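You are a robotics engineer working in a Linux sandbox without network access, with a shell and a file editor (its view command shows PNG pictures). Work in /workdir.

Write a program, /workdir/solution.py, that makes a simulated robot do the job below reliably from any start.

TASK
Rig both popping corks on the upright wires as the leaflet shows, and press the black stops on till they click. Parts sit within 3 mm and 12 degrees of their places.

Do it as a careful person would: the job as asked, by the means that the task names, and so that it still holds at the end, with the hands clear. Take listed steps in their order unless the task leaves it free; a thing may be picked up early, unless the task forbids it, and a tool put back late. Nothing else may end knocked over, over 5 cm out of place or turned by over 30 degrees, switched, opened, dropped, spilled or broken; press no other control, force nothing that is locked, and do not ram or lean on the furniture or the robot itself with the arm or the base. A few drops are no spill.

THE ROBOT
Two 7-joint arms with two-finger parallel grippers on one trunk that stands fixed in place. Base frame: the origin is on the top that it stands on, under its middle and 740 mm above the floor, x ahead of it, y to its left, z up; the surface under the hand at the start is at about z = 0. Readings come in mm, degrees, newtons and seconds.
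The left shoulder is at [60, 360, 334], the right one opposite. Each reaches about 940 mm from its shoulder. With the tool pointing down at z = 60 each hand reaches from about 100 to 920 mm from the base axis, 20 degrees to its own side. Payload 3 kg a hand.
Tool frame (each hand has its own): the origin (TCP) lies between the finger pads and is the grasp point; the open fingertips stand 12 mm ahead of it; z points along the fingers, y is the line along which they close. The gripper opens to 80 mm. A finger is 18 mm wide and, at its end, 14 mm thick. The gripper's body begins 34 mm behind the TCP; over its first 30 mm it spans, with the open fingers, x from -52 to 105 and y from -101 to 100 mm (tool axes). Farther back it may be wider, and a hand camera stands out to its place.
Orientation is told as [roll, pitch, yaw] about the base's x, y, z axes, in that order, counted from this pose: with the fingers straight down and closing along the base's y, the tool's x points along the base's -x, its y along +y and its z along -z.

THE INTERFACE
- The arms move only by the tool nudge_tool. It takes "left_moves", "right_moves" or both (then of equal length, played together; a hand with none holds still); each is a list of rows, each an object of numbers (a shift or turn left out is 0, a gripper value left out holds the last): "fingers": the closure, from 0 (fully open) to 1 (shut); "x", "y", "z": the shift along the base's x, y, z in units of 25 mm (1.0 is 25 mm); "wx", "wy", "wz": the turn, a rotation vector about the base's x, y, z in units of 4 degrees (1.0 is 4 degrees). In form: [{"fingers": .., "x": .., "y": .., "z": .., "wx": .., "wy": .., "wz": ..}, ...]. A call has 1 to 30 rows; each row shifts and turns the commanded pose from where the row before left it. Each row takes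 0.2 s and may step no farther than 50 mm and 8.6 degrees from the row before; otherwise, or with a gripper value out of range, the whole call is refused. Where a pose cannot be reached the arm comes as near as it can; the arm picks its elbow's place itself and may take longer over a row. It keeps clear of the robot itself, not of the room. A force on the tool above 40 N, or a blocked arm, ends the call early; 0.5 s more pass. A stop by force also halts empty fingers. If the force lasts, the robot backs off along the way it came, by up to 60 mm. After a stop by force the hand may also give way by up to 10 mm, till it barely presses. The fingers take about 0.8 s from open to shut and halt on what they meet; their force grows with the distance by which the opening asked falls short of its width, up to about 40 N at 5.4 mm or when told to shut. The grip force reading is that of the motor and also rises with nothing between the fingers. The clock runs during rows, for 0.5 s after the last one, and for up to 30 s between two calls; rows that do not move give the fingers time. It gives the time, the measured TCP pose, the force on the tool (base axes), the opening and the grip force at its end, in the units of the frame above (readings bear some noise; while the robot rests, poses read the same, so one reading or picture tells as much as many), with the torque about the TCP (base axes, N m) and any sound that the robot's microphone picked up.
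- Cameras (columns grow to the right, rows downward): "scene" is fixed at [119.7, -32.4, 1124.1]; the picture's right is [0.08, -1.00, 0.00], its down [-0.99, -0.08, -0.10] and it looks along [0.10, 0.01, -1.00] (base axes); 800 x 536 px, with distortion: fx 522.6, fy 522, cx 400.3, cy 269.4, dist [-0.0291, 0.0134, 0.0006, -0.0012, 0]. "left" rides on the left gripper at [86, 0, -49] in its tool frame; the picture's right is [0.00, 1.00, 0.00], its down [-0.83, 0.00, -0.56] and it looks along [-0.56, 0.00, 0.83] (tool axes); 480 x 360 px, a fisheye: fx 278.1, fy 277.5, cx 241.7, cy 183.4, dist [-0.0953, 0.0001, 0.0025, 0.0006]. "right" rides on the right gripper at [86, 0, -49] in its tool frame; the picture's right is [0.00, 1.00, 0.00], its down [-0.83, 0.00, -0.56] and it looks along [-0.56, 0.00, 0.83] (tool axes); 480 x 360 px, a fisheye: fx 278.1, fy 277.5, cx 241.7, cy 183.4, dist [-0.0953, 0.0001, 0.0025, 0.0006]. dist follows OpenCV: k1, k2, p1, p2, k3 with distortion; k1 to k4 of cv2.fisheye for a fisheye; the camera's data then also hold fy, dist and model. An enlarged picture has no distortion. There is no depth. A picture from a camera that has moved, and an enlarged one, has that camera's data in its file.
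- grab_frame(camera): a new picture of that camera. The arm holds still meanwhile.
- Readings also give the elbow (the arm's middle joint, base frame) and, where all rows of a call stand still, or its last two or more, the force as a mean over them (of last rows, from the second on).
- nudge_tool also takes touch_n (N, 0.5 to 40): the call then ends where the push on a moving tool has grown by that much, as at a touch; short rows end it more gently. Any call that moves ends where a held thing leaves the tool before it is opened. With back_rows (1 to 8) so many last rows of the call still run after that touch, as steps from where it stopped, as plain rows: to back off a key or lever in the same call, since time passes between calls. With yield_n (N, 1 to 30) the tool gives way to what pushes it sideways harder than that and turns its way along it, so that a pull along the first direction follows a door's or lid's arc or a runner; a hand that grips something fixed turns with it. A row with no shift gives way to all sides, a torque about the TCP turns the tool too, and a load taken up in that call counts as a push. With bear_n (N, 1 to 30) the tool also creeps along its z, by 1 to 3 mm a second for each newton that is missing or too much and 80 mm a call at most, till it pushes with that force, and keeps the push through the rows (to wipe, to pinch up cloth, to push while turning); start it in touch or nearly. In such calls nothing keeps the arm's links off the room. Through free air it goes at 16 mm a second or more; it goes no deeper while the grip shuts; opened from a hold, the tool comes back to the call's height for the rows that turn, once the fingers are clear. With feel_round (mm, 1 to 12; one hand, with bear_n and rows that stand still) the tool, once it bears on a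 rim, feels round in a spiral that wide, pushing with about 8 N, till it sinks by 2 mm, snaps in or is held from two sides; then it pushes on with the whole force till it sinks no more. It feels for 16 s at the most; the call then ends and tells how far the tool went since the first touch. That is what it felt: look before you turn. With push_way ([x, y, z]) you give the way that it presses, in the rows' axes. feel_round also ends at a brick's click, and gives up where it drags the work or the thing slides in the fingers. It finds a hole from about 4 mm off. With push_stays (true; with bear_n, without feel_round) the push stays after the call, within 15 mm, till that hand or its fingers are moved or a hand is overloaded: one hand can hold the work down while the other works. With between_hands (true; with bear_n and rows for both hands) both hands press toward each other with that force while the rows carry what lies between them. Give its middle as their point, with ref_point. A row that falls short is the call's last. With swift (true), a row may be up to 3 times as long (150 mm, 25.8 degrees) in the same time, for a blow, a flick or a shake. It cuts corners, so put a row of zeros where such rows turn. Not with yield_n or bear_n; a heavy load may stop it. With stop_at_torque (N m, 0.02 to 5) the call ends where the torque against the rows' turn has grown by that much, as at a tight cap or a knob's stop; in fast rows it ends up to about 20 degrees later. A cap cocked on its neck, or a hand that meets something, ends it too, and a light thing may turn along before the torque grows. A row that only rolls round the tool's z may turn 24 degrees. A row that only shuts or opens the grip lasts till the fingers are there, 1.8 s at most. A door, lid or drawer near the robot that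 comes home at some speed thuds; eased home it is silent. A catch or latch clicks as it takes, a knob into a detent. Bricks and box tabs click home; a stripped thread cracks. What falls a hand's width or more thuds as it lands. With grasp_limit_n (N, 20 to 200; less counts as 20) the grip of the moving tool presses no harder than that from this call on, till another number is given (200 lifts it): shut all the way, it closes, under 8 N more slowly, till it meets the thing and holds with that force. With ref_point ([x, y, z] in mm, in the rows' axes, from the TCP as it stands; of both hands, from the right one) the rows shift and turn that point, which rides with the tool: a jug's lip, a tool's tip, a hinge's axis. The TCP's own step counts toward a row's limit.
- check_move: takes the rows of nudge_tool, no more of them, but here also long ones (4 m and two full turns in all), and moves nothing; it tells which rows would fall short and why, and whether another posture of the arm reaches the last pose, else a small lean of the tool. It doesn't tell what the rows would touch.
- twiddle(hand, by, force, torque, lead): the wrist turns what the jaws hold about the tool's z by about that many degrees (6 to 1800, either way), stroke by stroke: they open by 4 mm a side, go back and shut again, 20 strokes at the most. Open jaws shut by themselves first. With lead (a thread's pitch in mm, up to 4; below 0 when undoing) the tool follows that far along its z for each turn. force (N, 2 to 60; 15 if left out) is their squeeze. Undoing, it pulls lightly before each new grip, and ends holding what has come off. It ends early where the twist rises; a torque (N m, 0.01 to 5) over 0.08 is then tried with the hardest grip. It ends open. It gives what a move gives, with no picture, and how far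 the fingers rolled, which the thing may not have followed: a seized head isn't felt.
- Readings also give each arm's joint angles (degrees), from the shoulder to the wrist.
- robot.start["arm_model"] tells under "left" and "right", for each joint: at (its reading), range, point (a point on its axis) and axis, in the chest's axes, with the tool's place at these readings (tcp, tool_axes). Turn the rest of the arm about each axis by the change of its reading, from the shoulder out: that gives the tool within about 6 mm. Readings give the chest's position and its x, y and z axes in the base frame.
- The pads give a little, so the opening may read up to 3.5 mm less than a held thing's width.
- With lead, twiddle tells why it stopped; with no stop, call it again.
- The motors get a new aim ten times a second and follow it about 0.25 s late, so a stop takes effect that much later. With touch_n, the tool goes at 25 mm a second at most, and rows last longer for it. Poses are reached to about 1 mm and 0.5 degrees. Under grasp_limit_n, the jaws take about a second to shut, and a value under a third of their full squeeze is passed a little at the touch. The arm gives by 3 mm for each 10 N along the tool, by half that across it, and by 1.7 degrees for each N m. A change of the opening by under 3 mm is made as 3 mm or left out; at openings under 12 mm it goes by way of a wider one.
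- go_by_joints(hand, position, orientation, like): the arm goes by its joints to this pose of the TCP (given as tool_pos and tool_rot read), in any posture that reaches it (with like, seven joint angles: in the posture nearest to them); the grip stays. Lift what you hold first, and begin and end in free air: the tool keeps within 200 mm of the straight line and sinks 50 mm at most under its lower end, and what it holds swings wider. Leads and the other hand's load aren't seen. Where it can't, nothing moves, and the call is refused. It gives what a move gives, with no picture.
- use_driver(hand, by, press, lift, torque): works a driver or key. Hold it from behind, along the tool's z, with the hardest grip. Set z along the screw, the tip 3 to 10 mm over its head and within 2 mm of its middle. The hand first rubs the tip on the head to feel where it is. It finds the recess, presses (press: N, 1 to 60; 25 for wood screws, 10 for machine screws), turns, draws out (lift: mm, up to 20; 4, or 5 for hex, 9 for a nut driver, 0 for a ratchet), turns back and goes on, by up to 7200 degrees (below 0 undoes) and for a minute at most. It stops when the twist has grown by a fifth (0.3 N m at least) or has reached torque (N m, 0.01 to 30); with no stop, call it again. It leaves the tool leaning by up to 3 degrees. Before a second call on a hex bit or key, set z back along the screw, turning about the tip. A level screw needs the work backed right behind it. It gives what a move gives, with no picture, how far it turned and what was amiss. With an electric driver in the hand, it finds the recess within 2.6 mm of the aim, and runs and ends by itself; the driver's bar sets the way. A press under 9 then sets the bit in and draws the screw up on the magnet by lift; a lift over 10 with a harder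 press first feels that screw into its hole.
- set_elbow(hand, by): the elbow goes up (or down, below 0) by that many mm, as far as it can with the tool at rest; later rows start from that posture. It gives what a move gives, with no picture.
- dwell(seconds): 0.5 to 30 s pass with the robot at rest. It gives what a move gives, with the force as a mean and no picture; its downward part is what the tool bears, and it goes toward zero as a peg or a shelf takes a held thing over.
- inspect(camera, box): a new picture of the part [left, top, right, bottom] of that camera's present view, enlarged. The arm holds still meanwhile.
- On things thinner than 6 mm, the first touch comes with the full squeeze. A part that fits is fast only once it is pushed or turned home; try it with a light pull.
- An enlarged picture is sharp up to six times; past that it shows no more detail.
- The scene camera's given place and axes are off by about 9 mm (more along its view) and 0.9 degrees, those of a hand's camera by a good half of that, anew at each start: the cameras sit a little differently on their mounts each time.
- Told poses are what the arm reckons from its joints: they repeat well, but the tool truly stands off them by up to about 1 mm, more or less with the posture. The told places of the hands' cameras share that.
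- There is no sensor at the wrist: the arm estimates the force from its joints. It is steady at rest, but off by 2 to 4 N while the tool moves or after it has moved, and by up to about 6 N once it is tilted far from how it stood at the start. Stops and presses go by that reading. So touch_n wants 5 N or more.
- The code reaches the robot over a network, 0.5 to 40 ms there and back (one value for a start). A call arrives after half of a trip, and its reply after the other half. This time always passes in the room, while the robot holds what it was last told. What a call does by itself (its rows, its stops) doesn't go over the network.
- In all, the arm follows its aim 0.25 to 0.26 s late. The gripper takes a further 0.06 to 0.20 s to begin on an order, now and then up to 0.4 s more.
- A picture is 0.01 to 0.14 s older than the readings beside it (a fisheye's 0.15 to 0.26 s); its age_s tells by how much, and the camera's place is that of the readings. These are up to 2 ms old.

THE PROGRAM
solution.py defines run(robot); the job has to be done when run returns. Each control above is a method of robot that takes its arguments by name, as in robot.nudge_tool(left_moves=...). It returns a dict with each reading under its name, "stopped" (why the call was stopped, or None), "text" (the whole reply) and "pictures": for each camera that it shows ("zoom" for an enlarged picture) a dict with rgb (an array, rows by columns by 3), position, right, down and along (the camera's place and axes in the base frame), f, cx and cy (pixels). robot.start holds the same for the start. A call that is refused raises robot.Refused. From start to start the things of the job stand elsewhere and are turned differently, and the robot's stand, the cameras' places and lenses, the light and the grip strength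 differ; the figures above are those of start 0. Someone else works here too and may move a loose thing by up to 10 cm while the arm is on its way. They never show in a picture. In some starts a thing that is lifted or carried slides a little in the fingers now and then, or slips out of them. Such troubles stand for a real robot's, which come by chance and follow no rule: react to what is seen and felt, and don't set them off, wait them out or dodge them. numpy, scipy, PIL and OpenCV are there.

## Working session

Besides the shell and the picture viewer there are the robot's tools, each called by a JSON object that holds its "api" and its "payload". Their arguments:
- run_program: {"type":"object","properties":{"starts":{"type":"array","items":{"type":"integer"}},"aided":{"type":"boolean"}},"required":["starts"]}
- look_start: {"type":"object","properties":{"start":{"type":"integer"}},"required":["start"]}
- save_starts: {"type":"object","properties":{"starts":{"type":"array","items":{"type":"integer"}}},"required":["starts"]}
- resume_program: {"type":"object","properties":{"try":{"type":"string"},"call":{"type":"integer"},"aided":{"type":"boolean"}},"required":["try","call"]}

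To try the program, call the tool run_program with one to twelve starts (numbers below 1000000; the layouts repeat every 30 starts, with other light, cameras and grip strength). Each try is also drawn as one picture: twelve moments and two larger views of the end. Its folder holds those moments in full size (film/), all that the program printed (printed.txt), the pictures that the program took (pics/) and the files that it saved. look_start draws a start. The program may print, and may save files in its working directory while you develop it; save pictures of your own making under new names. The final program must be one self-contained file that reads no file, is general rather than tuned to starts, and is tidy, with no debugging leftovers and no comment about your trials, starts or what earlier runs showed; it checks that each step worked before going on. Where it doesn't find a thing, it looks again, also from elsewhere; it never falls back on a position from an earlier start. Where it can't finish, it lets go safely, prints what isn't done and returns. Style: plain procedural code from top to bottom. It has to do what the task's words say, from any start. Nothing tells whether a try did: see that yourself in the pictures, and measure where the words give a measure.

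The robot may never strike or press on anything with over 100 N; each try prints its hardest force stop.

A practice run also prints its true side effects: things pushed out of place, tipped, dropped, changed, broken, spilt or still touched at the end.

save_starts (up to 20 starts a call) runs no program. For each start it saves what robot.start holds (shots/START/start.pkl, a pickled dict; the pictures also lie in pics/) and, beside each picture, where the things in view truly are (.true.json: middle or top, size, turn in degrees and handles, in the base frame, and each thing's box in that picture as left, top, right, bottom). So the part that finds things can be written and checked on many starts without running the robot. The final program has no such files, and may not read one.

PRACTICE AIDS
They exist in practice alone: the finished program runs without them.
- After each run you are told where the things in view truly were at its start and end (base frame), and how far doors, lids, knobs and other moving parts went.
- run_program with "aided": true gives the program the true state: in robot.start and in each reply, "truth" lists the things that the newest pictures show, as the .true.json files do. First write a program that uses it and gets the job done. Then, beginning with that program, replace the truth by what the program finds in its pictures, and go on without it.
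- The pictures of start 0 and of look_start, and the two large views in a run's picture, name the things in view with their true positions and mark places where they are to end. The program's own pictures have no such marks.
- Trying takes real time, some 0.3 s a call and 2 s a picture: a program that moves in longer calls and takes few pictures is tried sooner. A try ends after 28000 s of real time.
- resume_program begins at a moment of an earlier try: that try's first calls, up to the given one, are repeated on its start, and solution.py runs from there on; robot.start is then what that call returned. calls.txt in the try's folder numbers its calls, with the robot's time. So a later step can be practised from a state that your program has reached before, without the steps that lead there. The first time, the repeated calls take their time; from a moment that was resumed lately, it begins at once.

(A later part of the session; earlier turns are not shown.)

```bash
cd /workdir && cat src/a_core.py src/b_fit.py
```

```text
"""Rig both popping corks on the upright wires, in the order that the leaflet shows.

Lengths are in mm and angles in degrees, in the base frame. A tool pose is [x, y, z, yaw, pitch]:
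the jaws always close along a level line. A part's pose is its middle and its axis (foot to top).
"""
import itertools

import cv2
import numpy as np
from scipy.optimize import least_squares
from scipy.spatial.transform import Rotation

SIDE = {'left': 1, 'right': -1}
OTHER = {'left': 'right', 'right': 'left'}
UP = np.array([0., 0., 1.])
FINGERS_DOWN = np.diag([-1., 1., -1.])
CIRCLE = np.array([[np.cos(a), np.sin(a), 0.] for a in np.radians(range(0, 360, 10))])

# The hand camera as told, in tool axes: its place, and its right, down and along as columns.
CAMERA_AT = np.array([86., 0., -49.])
CAMERA_AXES = np.array([[0, 1, 0], [-.8273, 0, -.5618], [-.5618, 0, .8273]]).T

job = {}  # all that is known about the robot and the table during one run


class Setback(Exception):
    """A step didn't go as planned, and may be tried anew."""


class Impasse(Exception):
    """The job can't go on."""


# ---------------------------------------------------------------- geometry

def unit(v):
    return v / np.linalg.norm(v, axis=-1, keepdims=True)


def heading(yaw):
    """The level unit vector at this angle from the base's x."""
    return np.array([np.cos(np.radians(yaw)), np.sin(np.radians(yaw)), 0.])


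def bearing(v):
    return np.degrees(np.arctan2(v[1], v[0]))


def turned(yaw, pitch=0.):
    """The matrix that pitches about y and then yaws about z."""
    c, s, cp, sp = np.cos(np.radians(yaw)), np.sin(np.radians(yaw)), np.cos(np.radians(pitch)), np.sin(np.radians(pitch))
    return np.array([[c * cp, -s, c * sp], [s * cp, c, s * sp], [-sp, 0., cp]])


def axes_along(axis):
    """Some set of axes whose third is this one."""
    side = unit(np.cross(axis, [.3, .5, .8]))
    return np.column_stack([side, np.cross(axis, side), axis])


def tool_axes(pose):
    return turned(pose[3], pose[4]) @ FINGERS_DOWN


def shifted(pose, by):
    return np.r_[pose[:3] + by, pose[3:]]


def near(pose, other):
    return np.abs(pose - other).max() < 3


def between(start, end, step, turn):
    """Evenly spaced poses that lead from start to end, the end included."""
    change = end - start
    count = int(np.ceil(max(np.linalg.norm(change[:3]) / step, np.linalg.norm(change[3:]) / turn, 1)))
    return [start + change * k / count for k in range(1, count + 1)]


def along_path(start, poses, step, turn):
    return [p for a, b in zip([start, *poses], poses) for p in between(a, b, step, turn)]


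# ---------------------------------------------------------------- moving

def measured(hand):
    """The tool's place and axes by the last readings."""
    reply = job['reply']
    axes = Rotation.from_euler('xyz', reply[hand + '_tool_rot'], degrees=True).as_matrix() @ FINGERS_DOWN
    return np.array(reply[hand + '_tool_pos'], float), axes


def grip_width(hand):
    return job['reply'][hand + '_grip_width']


def adopt_measured(hand):
    """Take the measured pose as the commanded one, as the robot does after a stop."""
    arm = job[hand]
    place, axes = measured(hand)
    yaw = bearing(axes[:, 1]) - 90
    yaw += 360 * round((arm['pose'][3] - yaw) / 360)
    pitch = np.degrees(np.arctan2(axes[2, 0], -axes[2, 2]))
    arm['pose'], arm['axes'] = np.r_[place, yaw, pitch], axes


def rows_for(hand, poses):
    rows, place, axes = [], job[hand]['pose'][:3], job[hand]['axes']
    for pose in poses:
        turn = Rotation.from_matrix(tool_axes(pose) @ axes.T).as_rotvec(degrees=True)
        rows.append(dict(zip(('x', 'y', 'z', 'wx', 'wy', 'wz'), np.r_[(pose[:3] - place) / 25, turn / 4].tolist())))
        place, axes = pose[:3], tool_axes(pose)
    return rows


def move(hand, poses, step=20, width=None, **options):
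    """Go through the poses, with a rest at each so as to cut no corner. Gives False where the robot stopped.

    High over the table the hand goes fast, and lower down by this step a row.
    """
    arm, steps = job[hand], []
    for pose in along_path(arm['pose'], np.repeat(poses, 2, axis=0), 40, 8) + [poses[-1]]:
        steps += between(steps[-1] if steps else arm['pose'], pose, step, 5) if pose[2] < 280 else [pose]
    for first in range(0, len(steps), 30):
        rows = rows_for(hand, steps[first:first + 30])
        if width is not None:
            rows[0]['fingers'] = 1 - width / 80
        job['reply'] = job['robot'].nudge_tool(**{hand + '_moves': rows}, **options)
        arm['pose'] = steps[first + len(rows) - 1]
        arm['axes'] = tool_axes(arm['pose'])
        place, axes = measured(hand)
        short = np.linalg.norm(place - arm['pose'][:3]) > 12 or np.abs(axes - arm['axes']).max() > .1
        if job['reply']['stopped'] or short:
            adopt_measured(hand)
            return False
    return True


def set_jaws(hand, width):
    job['reply'] = job['robot'].nudge_tool(**{hand + '_moves': [{'fingers': 1 - width / 80}]})


# ---------------------------------------------------------------- pictures

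def camera_of(view, mount=None):
    """Place and axes of the view's camera. A mount shifts the told camera and turns it about the TCP."""
    mount = job[view['hand']]['mount'] if mount is None else mount
    axes = view['axes'] @ Rotation.from_rotvec(mount[3:], degrees=True).as_matrix()
    return view['place'] + axes @ (CAMERA_AT + mount[:3]), axes @ CAMERA_AXES


def project(view, points):
    eye, axes = view['camera']
    seen = (points - eye) @ axes
    return seen[..., :2] / np.maximum(seen[..., 2:], 1.) * view['f'] + view['centre']


def rays_of(view, pixels):
    axes = view['camera'][1]
    return (np.asarray(pixels) - view['centre']) / view['f'] @ axes[:, :2].T + axes[:, 2]


def on_level(view, pixels, z):
    """Where the rays of these pixels meet the level z."""
    eye, rays = view['camera'][0], rays_of(view, pixels)
    return eye + rays * (z - eye[2]) / rays[..., 2:]


def tones_of(rgb, cast):
    """The logarithms of red over green, of green over blue and of the brightness, less the camera's cast."""
    return cv2.transform(np.log(np.float32(8) + rgb), np.array([[1, -1, 0], [0, 1, -1], [.3, .4, .3]])) - np.float32(cast)


def look(hand, point, radius):
    """An enlarged picture of what lies within the radius of the point."""
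    place, axes = measured(hand)
    eye, camera = camera_of({'hand': hand, 'place': place, 'axes': axes})
    seen = (point - eye) @ camera
    half = max(radius * np.linalg.norm(seen) / seen[2] ** 2, .14)
    ends = seen[:2] / seen[2] + [[-half, 0], [half, 0]]
    lens = job[hand]['lens']
    (left, row), (right, _) = cv2.fisheye.distortPoints(
        ends[None], np.array([[lens['f'], 0, lens['cx']], [0, lens['fy'], lens['cy']], [0, 0, 1]]), np.array(lens['dist']))[0]
    height, width = lens['rgb'].shape[:2]
    left, row = np.clip(left, 0, width - 40), np.clip(row, 10, height - 10)
    box = [int(left), int(row) - 10, int(np.clip(right, left + 40, width)), int(row) + 10]
    picture = job['robot'].inspect(camera=hand, box=box)['pictures']['zoom']
    axes = np.column_stack([picture['right'], picture['down'], picture['along']]) @ CAMERA_AXES.T
    view = {'hand': hand, 'axes': axes, 'place': picture['position'] - axes @ CAMERA_AT + job[hand]['camera_shift'],
            'tones': tones_of(picture['rgb'], job[hand]['cast']), 'width': grip_width(hand),
            'f': picture['f'], 'centre': np.array([picture['cx'], picture['cy']])}
    view['camera'] = camera_of(view)
    return view


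def viewpoint(point, distance, yaw, pitch):
    """The tool pose whose camera looks straight at the point from this distance."""
    pose = np.array([0., 0., 0., yaw, pitch])
    return shifted(pose, point - tool_axes(pose) @ (CAMERA_AT + distance * CAMERA_AXES[:, 2]))


def begin(robot):
    job.clear()
    job.update(robot=robot, reply=robot.start, tried=[], dead_ends=0, grasp=None, wires=[],
               chest=np.array(robot.start['chest position'], float))
    for hand in SIDE:
        place, axes = measured(hand)
        lens = robot.start['pictures'][hand]
        job[hand] = {'pose': np.zeros(5), 'mount': np.zeros(6), 'cast': np.zeros(3), 'lens': lens,
                     'wire_offset': np.zeros(3),
                     'camera_shift': place + axes @ CAMERA_AT - lens['position'],
                     'model': {name: np.array(value) for name, value in robot.start['arm_model'][hand].items()}}
        adopt_measured(hand)


# ---------------------------------------------------------------- fitting shapes to edges
# A model takes a view and some numbers and gives pixels on the shape's edges, their normals and weights.

EDGE_CHANNELS = np.array([[1.8, 1.8, 0], [.6, -.6, 0], [0, 0, .8]])  # colour counts more than shade


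def edge_strength(view, pixels, normals, blur):
    """From 0 to 1: how strongly the colour changes along the normals, and not across them."""
    slopes = view.setdefault('slopes', {})
    if blur not in slopes:
        smooth = cv2.GaussianBlur(cv2.transform(view['tones'], EDGE_CHANNELS), (0, 0), blur)
        slopes[blur] = [cv2.Sobel(smooth, -1, dx, 1 - dx, scale=blur * .31) for dx in (1, 0)]
    gx, gy = (cv2.remap(slope, pixels.astype(np.float32), None, cv2.INTER_LINEAR) for slope in slopes[blur])
    nx, ny = normals.astype(np.float32).T[..., None]
    along, across = (np.sqrt(np.einsum('ijk,ijk->ij', g, g)) for g in (gx * nx + gy * ny, gy * nx - gx * ny))
    clear = np.maximum(along - across, 0) * view.get('contrast', 1)
    return clear ** 1.5 / (clear ** 1.5 + .1)


def normals_of(steps):
    return unit(steps)[:, ::-1] * [1, -1]


def joined(edges):
    return tuple(np.concatenate(column) for column in zip(*edges))


def line_edges(view, starts, ends, count):
    a, b = project(view, np.array(starts)), project(view, np.array(ends))
    pixels = (a[:, None] + (b - a)[:, None] * np.linspace(0, 1, count)[:, None]).reshape(-1, 2)
    return pixels, np.repeat(normals_of(b - a), count, axis=0), np.ones(len(pixels))


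def ring_edges(view, points, weights):
    pixels = project(view, points)
    return pixels, normals_of(np.roll(pixels, 1, 0) - np.roll(pixels, -1, 0)), weights


def outline_edges(view, points, count):
    """The outline of the convex body that these points span."""
    pixels = project(view, points)
    middle = pixels.mean(0)
    corners = pixels[cv2.convexHull(pixels.astype(np.float32), returnPoints=False)[:, 0]] - middle
    normals = normals_of(np.roll(corners, -1, 0) - corners)
    angles = np.linspace(0, 2 * np.pi, count, endpoint=False)
    rays = np.column_stack([np.cos(angles), np.sin(angles)])
    nearness = rays @ normals.T / (normals * corners).sum(1)
    return middle + rays / nearness.max(1)[:, None], normals[nearness.argmax(1)], np.ones(count)


def match_of(strength, weights):
    """About 1 for a whole outline and 0 for none; the lesser edges add to it or take from it."""
    return .5 + (np.minimum(strength / .6, .85 + strength * .2) - .5) @ weights / (weights == 1).sum()


def best_shift(view, edges, reach):
    """The match at the best shift of the edges in the picture, up to reach pixels, and that shift."""
    pixels, normals, weights = (column[edges[2] > 0] for column in edges)
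    step = max(2, round(reach / 12))
    ticks = np.arange(-round(reach / step), round(reach / step) + 1) * step
    shifts = np.stack(np.meshgrid(ticks, ticks), -1).reshape(-1, 2)
    scores = match_of(edge_strength(view, pixels + shifts[:, None], normals, step * .6), weights)
    return scores.max(), shifts[scores.argmax()]


def match(views, model, numbers):
    """The match of the model in the worst of the views."""
    edges = [model(view, numbers) for view in views]
    return min(match_of(edge_strength(view, p[None], n, 1.2)[0], w) for view, (p, n, w) in zip(views, edges))


def refine(views, model, guess, spread, shifts, reach):
    """Pull the model onto the nearest edges. The spread tells how far each number may be from its guess."""
    change, ones = np.zeros(len(guess)), np.eye(len(guess))
    for stage, near in enumerate(np.geomspace(reach, 2, 5)):
        numbers, offsets, slopes, misses, trust = guess + change * spread, np.linspace(-near, near, 33), [], [], []
        for view, shift in zip(views, shifts):
            pixels, normals, weights = model(view, numbers)
            shift = shift * (stage == 0)
            strength = edge_strength(view, pixels + shift + offsets[:, None, None] * normals, normals, 1.2)
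            misses.append(normals @ shift + offsets[(strength * (1 - .2 * (offsets[:, None] / near) ** 2)).argmax(0)])
            trust.append(weights * strength.max(0) ** 2 / 2)
            slopes.append([((model(view, numbers + nudge * spread / 100)[0] - pixels) * normals).sum(1) * 100 for nudge in ones])
        slopes, misses, trust = np.hstack(slopes), np.hstack(misses), np.hstack(trust)
        left = 0
        for _ in range(4):
            weighed = slopes * trust / (1 + (4 * left / near) ** 2)
            step = np.linalg.solve(weighed @ slopes.T + ones, weighed @ misses - change)
            left = misses - step @ slopes
        change += step
    return guess + change * spread


def fit(views, model, guesses, reach, tries=3):
    """Seek the model within reach pixels of the guesses, which are pairs of numbers and their spreads.

    Gives pairs of match and numbers, the best first.
    """
    sought = []
    for guess, spread in np.array(guesses, float):
        scores, shifts = zip(*(best_shift(view, model(view, guess), reach) for view in views))
        sought.append((sum(scores), guess, spread, shifts))
    sought.sort(key=lambda entry: -entry[0])
    results = [refine(views, model, *entry[1:], 4 + reach / 10) for entry in sought[:tries]]
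    return sorted(((match(views, model, numbers), numbers) for numbers in results), key=lambda entry: -entry[0])
```

```bash
cd /workdir && cat src/c_things.py src/d_see.py
```

```text
# ---------------------------------------------------------------- the things of the job

def barrel(*half):
    return [(-along, radius) for along, radius in half[::-1]] + list(half)


def part_kind(profile, hole, colour, tilt=90, grip=0, **more):
    """A part is a body of revolution. Its profile has pairs of height over its middle and radius.

    Its rings are the edges inside its outline: height, radius and the end that they face (0: the side).
    tilt is that of its axis when it lies, and grip the height over its middle at which it is held.
    """
    half = -profile[0][0]
    return {'profile': np.array(profile, float), 'half': half, 'radius': max(radius for _, radius in profile),
            'rings': [(-half, hole, -1)] + more.pop('rings', [(half, hole, 1)]), 'colour': colour,
            'tilt': tilt, 'grip': grip, 'either_way': profile == barrel(*profile[len(profile) // 2:]), **more}


BEAD = barrel((4, 7), (6, 6.3), (7, 4.8))
KINDS = {
    'egg weight': part_kind(barrel((7.5, 7.5), (9.8, 6.8), (11, 5.2)), 3.4, 'grey'),
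    'brass bead': part_kind(barrel((3.5, 6.7), (5.5, 6.1), (6.5, 4.7)), 3.4, 'brass'),
    'red bead': part_kind(BEAD, 3.4, 'red'),
    'blue bead': part_kind(BEAD, 3.4, 'blue'),
    'orange cork': part_kind([(-33, 9.5), (-26, 12.5), (-10.5, 17.6), (2, 19.5), (13, 20.4), (24, 20.4), (33, 19.6)],
                             4, 'orange', tilt=82, grip=19, rings=[(-10.7, 17.6, 0), (33, 19.6, 1), (29, 2.8, 1)]),
    'green cork': part_kind([(-33, 9.3), (-26, 15), (-10, 19), (2, 19.3), (14, 18.4), (25, 15), (33, 9.1)],
                            4, 'green', grip=2, rings=[(-9.8, 19, 0), (33, 9.1, 1), (33, 2.7, 1)]),
    'black stop': part_kind([(-11, 5.4), (-10, 6.45), (3.4, 6.45), (6.5, 3.7)], 3.4, 'grey', grip=-3,
                            rings=[(-.1, 6.45, 0)], knob=np.array([(8.7, 2.4), (9.4, 3.15), (10.4, 3.15), (11, 2.5)])),
}

# The leaflet's steps, each with what goes on the wire by the orange dot and on the wire by the green dot.
STEPS = [('egg weight', 'egg weight'), ('brass bead', 'brass bead'), ('orange cork', 'green cork'),
         ('red bead', 'blue bead'), ('black stop', 'black stop')]

# Colours by the logarithms of red over green (a) and of green over blue (b).
COLOURS = {
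    'red': lambda a, b: (a > .5) & (b < .15),
    'orange': lambda a, b: (a > .38) & (b > .15),
    'green': lambda a, b: (a < -.15) & (b > .45),
    'blue': lambda a, b: (b < -.35) & (a < .1),
    'brass': lambda a, b: (b - a > .33) & (a > -.15),
    'grey': lambda a, b: (np.abs(a + b) < .17) & (np.abs(a - b) < .15),
}

STAND_TOP, COLLAR_TOP, WIRE_TOP, WIRE_RADIUS, STOP_DEPTH, BOARD_TOP = 22, 50, 192, 1.5, 10, 10
STAND_HALF, BOARD_HALF, LEAFLET_HALF = np.array([35, 85]), np.array([100, 75]), 210
WIRES_ON_STAND = np.array([[0, 50, 0], [0, -50, 0]])
DOTS_ON_STAND = WIRES_ON_STAND + [-23, 0, STAND_TOP]


def placed(thing, points):
    """Points of a thing that stands at [x, y, yaw], in the base frame."""
    return np.array(points) @ turned(thing[2]).T + [thing[0], thing[1], 0]


def covers(thing, half, point):
    return (np.abs((point - placed(thing, [0, 0, 0])) @ turned(thing[2]))[:2] < half).all()


def support_under(point):
    if covers(job['stand'], STAND_HALF + 2, point):
        return STAND_TOP
    return BOARD_TOP * any(covers(board, BOARD_HALF + 3, point) for board in job['boards'])


def surface(part, profile):
    """Rings of points on the part, one for each pair of the profile."""
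    return part['middle'] + (profile[:, None, :1] * UP + profile[:, None, 1:] * CIRCLE) @ axes_along(part['axis']).T


def upright(part):
    return abs(part['axis'][2]) > .7


def on_wire(wire, kind):
    """The part of this kind where it is to end, as the next on the wire."""
    foot = WIRE_TOP - STOP_DEPTH if kind == 'black stop' else stack_top(wire)
    return {'kind': kind, 'middle': wire['foot'] + UP * (foot + KINDS[kind]['half']), 'axis': UP}


def stack_top(wire):
    return COLLAR_TOP + sum(2 * KINDS[part['kind']]['half'] for part in wire['parts'])


# ---------------------------------------------------------------- what is in the way

def solid(middle, half, axes=np.eye(3), radius=0):
    """A box whose edges along its third axis are padded by the radius; a cylinder is a padded line."""
    return np.r_[middle, half, radius, axes.ravel()]


def rod(start, end, radius):
    start, end = np.array(start, float), np.array(end, float)
    return solid((start + end) / 2, [0, 0, np.linalg.norm(end - start) / 2], axes_along(unit(end - start)), radius)


def block(thing, half, top, at=(0, 0)):
    return solid(placed(thing, [*at, top / 2]), [*half, top / 2], turned(thing[2]))


def part_solid(part):
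    kind = KINDS[part['kind']]
    return solid(part['middle'], [0, 0, kind['half']], axes_along(part['axis']), kind['radius'])


def gaps(points, solids):
    """How far each point is from the nearest of the solids."""
    solids = np.array(solids)
    axes = solids[:, 7:].reshape(-1, 3, 3)
    x, y, z = (np.maximum(np.abs(points @ axes[:, :, k].T - (solids[:, :3] * axes[:, :, k]).sum(1)) - solids[:, 3 + k], 0)
               for k in range(3))
    return np.sqrt((np.maximum(np.sqrt(x * x + y * y) - solids[:, 6], 0) ** 2 + z * z).min(-1))


def tall_solids():
    """The robot's fixed parts, the leaflet, and the stand with what is on it."""
    solids = [rod([0, 0, 0], [0, 0, 90], 52), solid([-25, 0, 97], [105, 28, 14]), rod([0, 0, 100], [-230, 0, 800], 25)]
    for y in (360, -360):
        solids += [solid([-12, y, 8], [82, 94, 8]), solid([-25, y, 35], [70, 83, 35]), rod([60, y, 0], [60, y, 70], 74),
                   rod([60, y, 70], [60, y, 334], 68), rod([60, y - 130, 325], [60, y + 130, 325], 75)]
    leaflet, stand = job['leaflet'], job['stand']
    leaning = turned(leaflet[2], 27)
    solids += [solid(placed(leaflet, [0, 0, 0]) + leaning @ [57, 0, 150], [60, LEAFLET_HALF + 5, 150], leaning),
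               block(leaflet, (35, LEAFLET_HALF + 5), 268, (165, 0)),
               block(stand, STAND_HALF, STAND_TOP), block(stand, (11, 106), 9)]
    for wire in job['wires']:
        solids += [rod(wire['foot'], wire['foot'] + UP * COLLAR_TOP, 10), *map(part_solid, wire['parts'])]
    return solids


def all_solids(but=None):
    """All that the hand has to keep clear of, the table first, but for one part or wire."""
    solids = [solid([0, 0, -50], [2000, 2000, 50])] + tall_solids()
    solids += [rod(wire['foot'], wire['foot'] + UP * WIRE_TOP, 3) for wire in job['wires'] if wire is not but]
    solids += [part_solid(part) for part in job['parts'] if part is not but]
    for board in job['boards']:
        solids.append(block(board, BOARD_HALF, BOARD_TOP))
        solids += [block(board, (1.5 + 2 * (x != 0), 1.5), 18, (x, y)) for x in (-68, 0, 68) for y in (-40, 40)]
    return solids


def hidden(eye, point, margin):
    """Whether a tall thing comes within the margin of the line of sight."""
    return gaps(point + np.arange(0, 250, 4)[:, None] * unit(eye - point), tall_solids()).min() < margin


# ---------------------------------------------------------------- finding things in pictures

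LEAST_MATCH, FAINT_MATCH = .53, .6


def score_of(part):
    return part['score']


def has_colour(tones, colour):
    return COLOURS[colour](tones[..., 0], tones[..., 1])


def tones_at(view, points):
    return cv2.remap(view['tones'], project(view, points).astype(np.float32), None, cv2.INTER_LINEAR)


def scale_at(view, point):
    """Pixels per mm."""
    eye, axes = view['camera']
    return view['f'] / ((point - eye) @ axes[:, 2])


def middle_of(view):
    return np.array(view['tones'].shape[1::-1]) / 2


def depth_in(view, points):
    """How many pixels inside the picture's border the points are."""
    return (middle_of(view) - np.abs(project(view, points) - middle_of(view))).min(-1)


def spots(view, colour, radius):
    """The pixels at the middles of patches of this colour that have about this radius in pixels."""
    patches = has_colour(cv2.GaussianBlur(view['tones'], (0, 0), 1), colour).astype(np.float32)
    share = cv2.GaussianBlur(patches, (0, 0), radius * .7) - cv2.GaussianBlur(patches, (0, 0), radius * 2)
    highest = cv2.dilate(share, np.ones((2 * int(radius * 1.5) + 1,) * 2, np.uint8))
    return cv2.connectedComponentsWithStats(((share > .22) & (share == highest)).astype(np.uint8))[3][1:]


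def glints(view, scale):
    """The pixels of small bright spots amid grey: they give away a grey part that lies on a knot of the wood."""
    light, grey = view['tones'][..., 2], has_colour(view['tones'], 'grey').astype(np.float32)
    bright = cv2.GaussianBlur(light, (0, 0), scale) - cv2.GaussianBlur(light, (0, 0), 6 * scale) > .25
    amid_grey = cv2.GaussianBlur(grey, (0, 0), 8 * scale) > .45
    return cv2.connectedComponentsWithStats((bright & amid_grey).astype(np.uint8))[3][1:]


def part_edges(view, part):
    kind = KINDS[part['kind']]
    edges, rings = [outline_edges(view, surface(part, kind['profile']).reshape(-1, 3), 60)], np.array(kind['rings'])
    if 'knob' in kind:
        pixels, normals, weights = outline_edges(view, surface(part, kind['knob']).reshape(-1, 3), 15)
        edges.append((pixels, normals, weights * (part['axis'] @ unit(view['camera'][0] - part['middle']) > -.75)))
    for points, end in zip(surface(part, rings[:, :2]), rings[:, 2]):
        outward = end * part['axis'] if end else unit(points - points.mean(0))
        facing = (outward * unit(view['camera'][0] - points)).sum(1)
        edges.append(ring_edges(view, points, np.clip(facing * 2 - .3, 0, .6)))
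    return joined(edges)


def held_edges(view, part):
    """The edges of a part in the fingers, but for those that the pads cover."""
    pixels, normals, weights = part_edges(view, part)
    points = view['camera'][0] + rays_of(view, pixels) * view['f'] / scale_at(view, part['middle'])
    return pixels, normals, weights * (np.abs((points - view['place']) @ view['axes'][:, 1]) < view['width'] / 2 - .4)


def colour_share(view, part):
    """The share of the part's visible, coloured surface that the view shows in its colour."""
    kind = KINDS[part['kind']]
    profile = kind['profile'][kind['profile'][:, 0] > -9]
    points = surface(part, profile * [1, .8])
    nearer = (points - points.mean((0, 1))) @ unit(view['camera'][0] - part['middle']) > 0
    return (has_colour(tones_at(view, points), kind['colour']) & nearer).sum() / nearer.sum()


def best_part(view, part_of, guesses, reach, tries=3):
    """Fit a part within reach mm of the guesses; part_of turns the numbers into a part."""
    reach *= scale_at(view, part_of(np.array(guesses[0][0], float))['middle'])
    found = []
    for score, numbers in fit([view], lambda v, n: part_edges(v, part_of(n)), guesses, reach, tries):
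        part = part_of(numbers)
        found.append(dict(part, score=score * min(1, .2 + colour_share(view, part) / .75)))
    return max(found, key=score_of)


def faint_stops(view, point, reach):
    """Fits, at raised contrast, of lying stops whose knobs glint near the point. They never count for much."""
    def part_of(numbers):
        return {'kind': 'black stop', 'middle': numbers[:3], 'axis': heading(numbers[3])}

    for pixel in glints(view, scale_at(view, point)):
        knob = on_level(view, pixel, KINDS['black stop']['radius'] + 1)
        if np.linalg.norm(knob - point) < reach + 10 and not support_under(knob):
            guesses = [([*(knob - UP - 9 * heading(yaw)), yaw], [2, 2, .3, 10]) for yaw in range(0, 360, 15)]
            found = best_part(dict(view, contrast=2.5), part_of, guesses, 2)
            yield dict(found, score=min(found['score'], FAINT_MATCH + found['score'] / 100))


def resting_part(view, kind, point, reach, turn, known=None):
    """The best fit of a part that stands or lies near the point; turn is the step in which yaws are tried."""
    def part_of(numbers):
        return {'kind': kind, 'middle': numbers[:3], 'axis': turned(*numbers[3:])[:, 2]}

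    def guess(height, yaw, tilt):
        place = on_level(view, pixel, support_under(on_level(view, pixel, height + BOARD_TOP / 2)) + height)
        if tilt in (0, 180):
            return [*place, 0, tilt], [reach, reach, .3, .01, .01]
        ends = [support_under(place + end * (shape['half'] + 3) * heading(yaw)) for end in (1, -1)]
        may_lean = ends[0] != ends[1] or 'cork' in kind
        return [*place, yaw, tilt], [reach, reach, 2.5 if may_lean else .3, turn, 7 if may_lean else .5]

    shape, pixel = KINDS[kind], project(view, point)
    yaws = list(range(0, 180 if shape['either_way'] else 360, turn))
    guesses = [guess(shape['half'], 0, tilt) for tilt in ((0, 180) if kind == 'orange cork' else (0,))]
    guesses += [guess(shape['radius'] - (90 - shape['tilt']) * .4, yaw, shape['tilt']) for yaw in yaws]
    found = best_part(view, part_of, guesses, reach)
    if kind == 'black stop' and found['score'] < FAINT_MATCH:
        found = max([found, *faint_stops(view, point, reach)], key=score_of)
    if known is None or upright(known):
        return found
    # From some sides a lying bead looks the same along and across: there, what is known of it counts.
    tilt = np.degrees(np.arccos(known['axis'][2]))
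    same = best_part(view, part_of, [guess(shape['radius'], bearing(known['axis']), tilt if abs(tilt - 90) > 4 else 90)], reach)
    return same if same['score'] > found['score'] - .08 * ('checked' in known) else found


def look_alikes(colour):
    """The kinds of this colour of which a part is still loose."""
    return [kind for kind in KINDS if KINDS[kind]['colour'] == colour and still_loose(kind)]


def parts_in(view):
    """All that may be a loose part in a wide view."""
    found, scale = [], scale_at(view, on_level(view, middle_of(view), 0))
    for colour in COLOURS:
        kinds = look_alikes(colour)
        if not kinds:
            continue
        radius = KINDS[kinds[0]]['radius']
        for pixel in [*spots(view, colour, radius * scale), *(glints(view, scale) if colour == 'grey' else [])]:
            point = on_level(view, pixel, radius + support_under(on_level(view, pixel, radius)))
            if depth_in(view, point) > radius * scale and abs(point[1]) < 620 and not hidden(view['camera'][0], point, 3):
                found += [resting_part(view, kind, point, 4 + radius * .8, 20) for kind in kinds]
    return [part for part in found if part['score'] > LEAST_MATCH]


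def still_loose(kind):
    """How many parts of the kind aren't on a wire yet."""
    return sum(step.count(kind) for step in STEPS) - sum(p['kind'] == kind for wire in job['wires'] for p in wire['parts'])


def apart(part, other):
    """Whether two finds can be two parts."""
    return gaps(part['middle'], [part_solid(other)]) > min(KINDS[part['kind']]['radius'], 8) - 1


def note_parts(found):
    """Keep the best find at each place as the loose parts, the best first."""
    job['parts'] = []
    for part in sorted(found, key=score_of, reverse=True):
        if all(apart(part, other) for other in job['parts']):
            job['parts'].append(part)


def plan_view(views, z):
    """The level z from above, in cells of 2 mm: their places, and 1 or -1 where they differ from the table or don't."""
    x, y = np.meshgrid(np.arange(-40, 760, 2.), np.arange(-660, 660, 2.), indexing='ij')
    points = np.dstack([x, y, np.full_like(x, z)])
    warmth, deepest = np.full(x.shape, np.nan), np.full(x.shape, 2.)
    for view in views:
        depth = depth_in(view, points)
        warmth = np.where(depth > deepest, tones_at(view, points)[..., :2].sum(-1), warmth)
        deepest = np.maximum(depth, deepest)
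    return points, np.nan_to_num(np.clip((warmth + .15) * 20, -1, 1)).astype(np.float32)


def best_rectangle(points, cells, half, yaws, allowed, open_back=False):
    """The [x, y, yaw] of the rectangle that has the most marked cells inside its rim and the fewest outside."""
    ticks = np.arange(-1 - np.hypot(*half + 16) // 2, 2 + np.hypot(*half + 16) // 2) * 2
    x, y = np.meshgrid(ticks, ticks, indexing='ij')
    best = (-1, None)
    for yaw in yaws:
        local = np.dstack([x, y]) @ turned(yaw)[:2, :2]
        inside = (half - np.abs(local)).min(-1)
        stencil = np.clip(inside, -1, 1) * (np.abs(inside) < 14) * ~(open_back & (local[..., 0] > 0))
        scores = cv2.filter2D(cells, -1, stencil / np.abs(stencil).sum(), borderType=cv2.BORDER_CONSTANT) * allowed
        if scores.max() > best[0]:
            best = scores.max(), np.r_[points.reshape(-1, 3)[scores.argmax(), :2], yaw]
    return best


def note_furniture(views):
    """Find the leaflet, by the middle of its lower edge, and the peg boards."""
    points, cells = plan_view(views, 0)
    beyond = points[..., 0] > job['stand'][0] + 100
    score, leaflet = best_rectangle(points, cells, np.array([30, LEAFLET_HALF]), range(-25, 26), beyond, open_back=True)
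    if score < .3:
        raise Setback("the leaflet wasn't found")
    job['leaflet'], job['boards'] = np.r_[placed(leaflet, [-30, 0, 0])[:2], leaflet[2]], []
    points, cells = plan_view(views, BOARD_TOP)
    allowed = gaps(points, tall_solids()) > 60
    for _ in range(2):
        _, board = best_rectangle(points, cells, BOARD_HALF, range(-90, 90, 6), allowed)
        near = np.linalg.norm(points[..., :2] - board[:2], axis=-1)
        score, board = best_rectangle(points, cells, BOARD_HALF, board[2] + np.arange(-4, 5), near < 12)
        if score > .5:
            job['boards'].append(board)
        allowed &= near > 130
```

```bash
cd /workdir && cat src/e_plan.py
```

```text
# ---------------------------------------------------------------- planning moves

TRAVEL_HEIGHTS, LOOSE_TOP, HOVER, OVER_TIP = (110, 170, 250, 330), 76, 60, 18
GRASP_PITCHES = (-25, -12, 0, 7, 14, 21, 30, 40, 46, 50, 54, 70)
GRASP_SKEWS = (0, 6, 12, 22, 33, 45, 57, 68, 78, 84, 90)
MOST_SLACK = 8  # the forearm's balls have a margin of 12
JOINT_MARGINS = np.array([6, 6, 6, 3, 6, 6, 6])

# Balls that cover the hand with a margin, as x, y, z in tool axes and radius: its body, what sticks out
# of that, its flange, and the camera on its stalk. The camera's line of sight to the fingers has its own.
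HAND_BALLS = ([(0, y, z, 26) for y in range(-84, 85, 21) for z in (-54, -73, -92)]
              + [(x, y, z, 12) for x in (-30, -43) for y in (-10, 10) for z in (-54, -67, -80)]
              + [(x, y, -129, 29) for x in (-12, 12) for y in (-67, 67)]
              + [(0, 0, -95, 36)] + [(0, 0, z, 51) for z in range(-135, -256, -24)]
              + [(93, 0, -73, 24), (72, 0, -83, 13), (57, 0, -89, 13), (42, 0, -95, 13)])
SIGHT_BALLS = [(78, 0, -44, 6), (63, 0, -35, 6), (48, 0, -26, 6), (34, 0, -18, 5)]


def hand_balls(narrow, wide, held=None):
    """The balls of the hand, of its fingers anywhere between two openings, and of what they hold."""
    fingers = [(x, y, z, 4) for x in (-5, 5) for y in np.linspace(narrow / 2 + 4, wide / 2 + 10.5, 4) for z in (4, -4)]
    fingers += [(0, wide / 2 + 9, -14, 11), (0, wide / 2 + 16, -27, 11)]
    balls = [HAND_BALLS, fingers, np.array(fingers) * [1, -1, 1, 1]]
    if held:
        inside = surface(held, KINDS[held['kind']]['profile'] * [.9, 1] - [0, 3.5])[:, ::6].reshape(-1, 3)
        balls.append(np.column_stack([inside, np.full(len(inside), 1.)]))
    return np.concatenate(balls)


def clearance(poses, balls, solids):
    points = np.array([pose[:3] + balls[:, :3] @ tool_axes(pose).T for pose in poses])
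    return (gaps(points, solids) - balls[:, 3]).min()


def links(hand, angles):
    """A point on each joint's axis, these axes, and the tool's place and axes at the joint angles."""
    model = job[hand]['model']
    turns = Rotation.from_rotvec(model['axis'] * (angles - model['at'])[:, None], degrees=True).as_matrix()
    spin, offset, points, axes = np.eye(3), job['chest'], [], []
    for point, axis, turn in zip(model['point'], model['axis'], turns):
        points.append(spin @ point + offset)
        axes.append(spin @ axis)
        spin = spin @ turn
        offset = points[-1] - spin @ point
    return np.array(points), np.array(axes), spin @ model['tcp'] + offset, spin @ model['tool_axes'].T


def forearm_balls(hand, points, axes):
    """The balls of the forearm, whose last motor sticks out toward the other arm, and of the wrist."""
    line, inward = np.linspace(points[3], points[5], 7), -SIDE[hand] * axes[5]
    wrist = points[5] + (points[6] - points[5] - axes[6] * (axes[6] @ (points[6] - points[5]))) / 2
    middles = np.r_[line, line[4:] + 45 * inward, line[5:] + 80 * inward, [wrist]]
    return np.column_stack([middles, [85, 80, 75, 70, 62, 60, 62, 64, 62, 64, 60, 62, 64]])


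def resting_arm(hand):
    """The parked arm, with the margin by which the robot keeps the other one from it."""
    points, joints, place, axes = links(hand, job[hand]['rest'])
    return [rod(points[0] * [1, 1, 0], points[0], 90), rod(points[0] - 130 * joints[1], points[0] + 130 * joints[1], 100),
            rod(points[0], points[3], 100), rod(points[3], points[5], 90), rod(place - 320 * axes[:, 2], place, 120)]


def follow(hand, state, poses, balls, solids, slack=0):
    """The state, a pose and joint angles, after the way through the poses; None if that way isn't free.

    The arm is taken to move its joints as little as it can, as the robot does. The slack is how much
    of its margin the forearm may use up.
    """
    angles, solids, forearm = state[1], solids + resting_arm(OTHER[hand]), []
    if clearance(along_path(state[0], poses, 12, 3), balls, solids) < 0:
        return None
    low, high = job[hand]['model']['range'].T
    low, high = np.minimum(low + JOINT_MARGINS, angles - 1), np.maximum(high - JOINT_MARGINS, angles + 1)
    for pose in along_path(state[0], poses, 25, 5):
        for most in (25, 2):
            points, axes, place, frame = links(hand, angles)
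            error = np.r_[(pose[:3] - place) / 1000, np.cross(frame.T, tool_axes(pose).T).sum(0) / 2]
            jacobian = np.r_[np.cross(axes, place - points).T / 1000, axes.T]
            change = np.degrees(jacobian.T @ np.linalg.solve(jacobian @ jacobian.T + 1e-5 * np.eye(6), error))
            angles = angles + change
            if np.abs(change).max() > most or (angles < low).any() or (angles > high).any():
                return None
        forearm.append(forearm_balls(hand, points, axes))
    forearm = np.concatenate(forearm)
    return (poses[-1], angles) if (gaps(forearm[:, :3], solids) > forearm[:, 3] - slack).all() else None


def state_of(hand):
    return job[hand]['pose'], np.array(job['reply'][hand + '_joint angles'])


def reachable(hand, poses):
    """Whether the robot's own check, which knows its body, lets the hand go through the poses."""
    steps = along_path(job[hand]['pose'], poses, 300, 40)[:30]
    return 'would fall short' not in job['robot'].check_move(**{hand + '_moves': rows_for(hand, steps)})['text']


def raised(pose, height=TRAVEL_HEIGHTS[-1]):
    return np.r_[pose[:2], max(pose[2], height), pose[3:]]


def route(start, goal, height=TRAVEL_HEIGHTS[-1]):
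    return [raised(start, height), raised(goal, height), goal]


def free_way(hand, state, poses, balls, solids):
    """The lowest free way to the first of the poses and on through the others, and the state after it.

    It goes up, across and down, and crosses over the height of any loose part. Both are None if there is none.
    """
    if clearance(along_path(poses[0], poses, 12, 3), balls, solids) >= 0:
        for height in TRAVEL_HEIGHTS:
            way = route(state[0], poses[0], height) + poses[1:]
            if clearance(between(*way[:2], 25, 5), balls, solids + [solid([0, 0, 0], [2000, 2000, LOOSE_TOP])]) > 12:
                after = state
                for leg, slack in ((way[:1], MOST_SLACK), (way[1:2], -8), (way[2:], 0)):
                    after = after and follow(hand, after, leg, balls, solids, slack)
                if after:
                    return way, after
    return None, None


def backed(pose, by):
    return shifted(pose, -by * tool_axes(pose)[:, 2])


def in_tool(pose, part):
    """The part in tool axes, once the jaws have centred it and turned it square to them."""
    axes = tool_axes(pose)
    middle, axis = (part['middle'] - pose[:3]) @ axes, part['axis'] @ axes
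    square = np.array([0, 1, 0] if abs(axis[1]) > .7 else [1, 0, 1])
    return dict(part, middle=middle * [1, 0, 1], axis=unit(axis * square))


def carried(place, axes, held):
    return dict(held, middle=place + axes @ held['middle'], axis=axes @ held['axis'])


def fingertip_drop(pitch):
    """How far under the TCP the fingertips reach, with a little to spare."""
    return 1 + 12.3 * np.cos(np.radians(pitch)) + 9 * abs(np.sin(np.radians(pitch)))


def grip_point(part, closing):
    """Where jaws that close along this line are to meet the part."""
    return part['middle'] + KINDS[part['kind']]['grip'] * part['axis'] * (abs(part['axis'] @ closing) < .7)


def grasp_pose(part, yaw, pitch, slide):
    """Where to hold the part, with the fingers clear of the ground and the hand's body clear of the part."""
    pose = np.r_[grip_point(part, heading(yaw + 90)) + slide * heading(yaw), yaw, pitch]
    pose = backed(pose, max(0, -28 - surface(in_tool(pose, part), KINDS[part['kind']]['profile'])[..., 2].min()))
    pose[2] = max(pose[2], support_under(part['middle']) + fingertip_drop(pitch))
    return pose


def grasp_of(part, yaw, pitch, slide, tight, solids):
    """One way to take the part, with the room that it leaves and the cost of its flaws.

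    Only a square grasp, across the part's axis, holds it so that it can be threaded.
    """
    kind, closing = KINDS[part['kind']], heading(yaw + 90)
    skew = np.degrees(np.arcsin(min(abs(part['axis'] @ closing), 1))) * (not upright(part))
    width = 2 * (kind['half'] if skew > 44.5 else kind['radius'])
    opening = min(np.ptp(surface(part, kind['profile']) @ closing) + (6 if tight else 10 + width / 10), 80)
    pose = grasp_pose(part, yaw, pitch, slide)
    room, held = clearance([pose], np.r_[hand_balls(width, opening), SIGHT_BALLS], solids), in_tool(pose, part)
    x, _, z = grip_point(held, [0, 1, 0])
    flaws = 3 * max(abs(x) - 4, z - 8, 0) ** 2 + abs(slide) / 2 + 8 * max(4.5 - room, 0) + 12 * tight + 1000 * (room < .5)
    across = abs(np.cross(held['axis'], unit(CAMERA_AT))[1])  # a camera that looks along the hole sees it best
    return {'pose': pose, 'slide': slide, 'width': width, 'opening': opening, 'held': held, 'square': skew < 13, 'room': room,
            'flaws': flaws, 'cost': flaws + 12 * across + max(pitch - 30, 0) / 3.5 + min(skew, 105 - skew)}


def grasps(part):
    """The ways to take the part that leave room for the hand, for either hand and with the ways out of them."""
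    solids, found = all_solids(part), []
    if upright(part):
        yaws = range(-180, 180, 5)
    else:
        yaws = bearing(part['axis']) + np.unique([(sign * skew + half) % 360 for skew in GRASP_SKEWS
                                                  for sign in (1, -1) for half in (0, 180)])
    for yaw, pitch in itertools.product(yaws, GRASP_PITCHES):
        grasp = grasp_of(part, (yaw + 180) % 360 - 180, pitch, 0, False, solids)
        if grasp['flaws'] > 1 and grasp['room'] > -5:
            grasp = min((grasp_of(part, grasp['pose'][3], pitch, slide, tight, solids)
                         for slide in (0, -2, 2, -4.5, 4.5) for tight in (False, True)), key=lambda other: other['cost'])
        for hand, turn in itertools.product(SIDE, (-360, 0, 360)):
            pose = grasp['pose'] + [0, 0, 0, turn, 0]
            if grasp['room'] >= .5 and abs(pose[3]) < 270:
                strain = abs(pose[3] + SIDE[hand] * 20) * .03 - np.clip(SIDE[hand] * pose[1], -300, 150) * .04
                failures = sum(np.abs(pose - earlier).max() < 22 for earlier in job['tried'])
                found += [dict(grasp, hand=hand, pose=pose, out=out, cost=grasp['cost'] + strain + 20 * failures + 6 * (out is UP))
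                          for out in (-tool_axes(pose)[:, 2], UP)[:1 + (pitch != 0)]]
    return found


def parking_pose(hand):
    return np.array([400., SIDE[hand] * 450, 400, 0, 25])


def over(grasp, height=HOVER):
    return shifted(grasp['pose'], height * grasp['out'])


def balls_of(grasp, holding):
    return hand_balls(grasp['width'], grasp['opening'], grasp['held'] if holding else None)


def way_to_pick(part, grasp, slack):
    """The way from the parking place down to the part, and the state once it is lifted; None if there is none."""
    hand, solids, balls = grasp['hand'], all_solids(part), balls_of(grasp, False)
    if clearance(between(grasp['pose'], over(grasp), 12, 3), balls_of(grasp, True), solids) >= 0:
        way, state = free_way(hand, (parking_pose(hand), job[hand]['rest']), [over(grasp)], balls, solids)
        if way and follow(hand, state, [grasp['pose']], balls, solids, slack):
            return way + [grasp['pose']], state
    return None, None


def upright_pitch(held):
    """The tool's pitch at which the held part stands upright."""
    return np.degrees(np.arctan2(held['axis'][0], -held['axis'][2]))


def holding_pose(held, yaw, foot):
    """The tool's pose at which the held part stands upright with its foot at this point."""
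    pose = np.array([0, 0, 0, yaw, upright_pitch(held)])
    return shifted(pose, foot + KINDS[held['kind']]['half'] * UP - tool_axes(pose) @ held['middle'])


def threading_depth(kind):
    """How far the part is led down the wire: the stop to its seat, the others till the tip is past the fingers."""
    return STOP_DEPTH if kind == 'black stop' else KINDS[kind]['half'] + KINDS[kind]['grip'] + 12


def ways_to_thread(grasp, state, wire):
    """Ways to put the held part on the wire: the part as held, top end first, and the poses.

    The third and the fourth pose are to either side of the wire, where the camera sees it past the fingers.
    """
    hand, held, tip, solids = grasp['hand'], grasp['held'], wire['foot'] + WIRE_TOP * UP, all_solids(wire)
    ends = [held, dict(held, axis=-held['axis'])][:1 + KINDS[held['kind']]['either_way']]
    ways = [(end, yaw) for end in ends for yaw in range(-240, 241, 15) if grasp['square'] and abs(upright_pitch(end)) < 100]
    for end, yaw in sorted(ways, key=lambda way: abs(way[1] + SIDE[hand] * 20) + abs(upright_pitch(way[0]) - 60) * 3):
        above, down = (holding_pose(end, yaw, tip + UP * z) for z in (OVER_TIP, -threading_depth(end['kind'])))
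        aside = (26 + grasp['width']) * tool_axes(above)[:, 1]
        sights = [shifted(backed(above, abs(above[4]) / 2.5), side * aside) for side in (1, -1)]
        if clearance([down], balls_of(grasp, False), solids) > 2:
            way, after = free_way(hand, state, sights + [above], balls_of(grasp, True), all_solids())
            if way and follow(hand, after, [down, raised(down)], balls_of(grasp, False), solids):
                yield end, way + [down, raised(down)]


def ways_to_take(part, wire, detours=True):
    """Grasps, each with the way to it, the likeliest first.

    A direct grasp has two ways on to the wire, so that one is to spare. With any other, the part may have
    to make a detour: it is put elsewhere and taken anew.
    """
    found, ways, offered, failures = grasps(part), {}, set(), []
    choices = [(grasp['cost'], True, 0, number) for number, grasp in enumerate(found)
               if grasp['square'] and (detours or grasp['cost'] < 20)]
    if detours:
        choices += [(grasp['cost'] + 35, False, 0, number) for number, grasp in enumerate(found)]
        choices += [(cost + 25, direct, MOST_SLACK, number) for cost, direct, _, number in choices]
    for _, direct, slack, number in sorted(choices):
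        grasp = found[number]
        pitch = upright_pitch(grasp['held'])
        sort = grasp['hand'], round(pitch)
        upside_down = abs(pitch) > 95 and not KINDS[part['kind']]['either_way']
        if number in offered or direct and (upside_down or failures.count(sort) >= 3):
            continue
        if (number, slack) not in ways:
            ways[number, slack] = way_to_pick(part, grasp, slack)
        way, state = ways[number, slack]
        if state and (not direct or len(list(itertools.islice(ways_to_thread(grasp, state, wire), 2))) == 2):
            offered.add(number)
            yield grasp, way
        elif state:
            failures.append(sort)


def ways_to_set_down(grasp, wire):
    """Ways to put the held part on a free spot of the table, first those from where it can go straight to the wire.

    The last way leads back to where it was taken.
    """
    hand, held, pitch, solids = grasp['hand'], grasp['held'], grasp['pose'][4], all_solids()
    lowest = surface(carried(0, tool_axes([0, 0, 0, 0, pitch]), held), KINDS[held['kind']]['profile'])[..., 2].min()
    height, spare = max(.5 - lowest, fingertip_drop(pitch)), []
    free = [np.array([x, y, 5.]) for x in range(160, 600, 40) for y in range(-480, 481, 40)]
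    free = [spot for spot in free if gaps(spot, solids[1:]) > 35 + KINDS[held['kind']]['half']]
    free.sort(key=lambda spot: np.linalg.norm(spot - wire['foot'] - [-40, 0, 0]))
    for spot, yaw in itertools.product(free[:60:4], (0, 45, -45, 90, -90, 135, -135, 180, -180)):
        pose = np.r_[spot[:2], height, yaw, pitch]
        way, _ = free_way(hand, state_of(hand), [shifted(pose, 20 * UP), pose], balls_of(grasp, True), solids)
        if way and next(ways_to_take(carried(pose[:3], tool_axes(pose), held), wire, detours=False), None):
            yield way
        elif way:
            spare.append(way)
    yield from spare
    yield [over(grasp), grasp['pose']] if near(job[hand]['pose'], over(grasp)) else route(job[hand]['pose'], over(grasp)) + [grasp['pose']]
```

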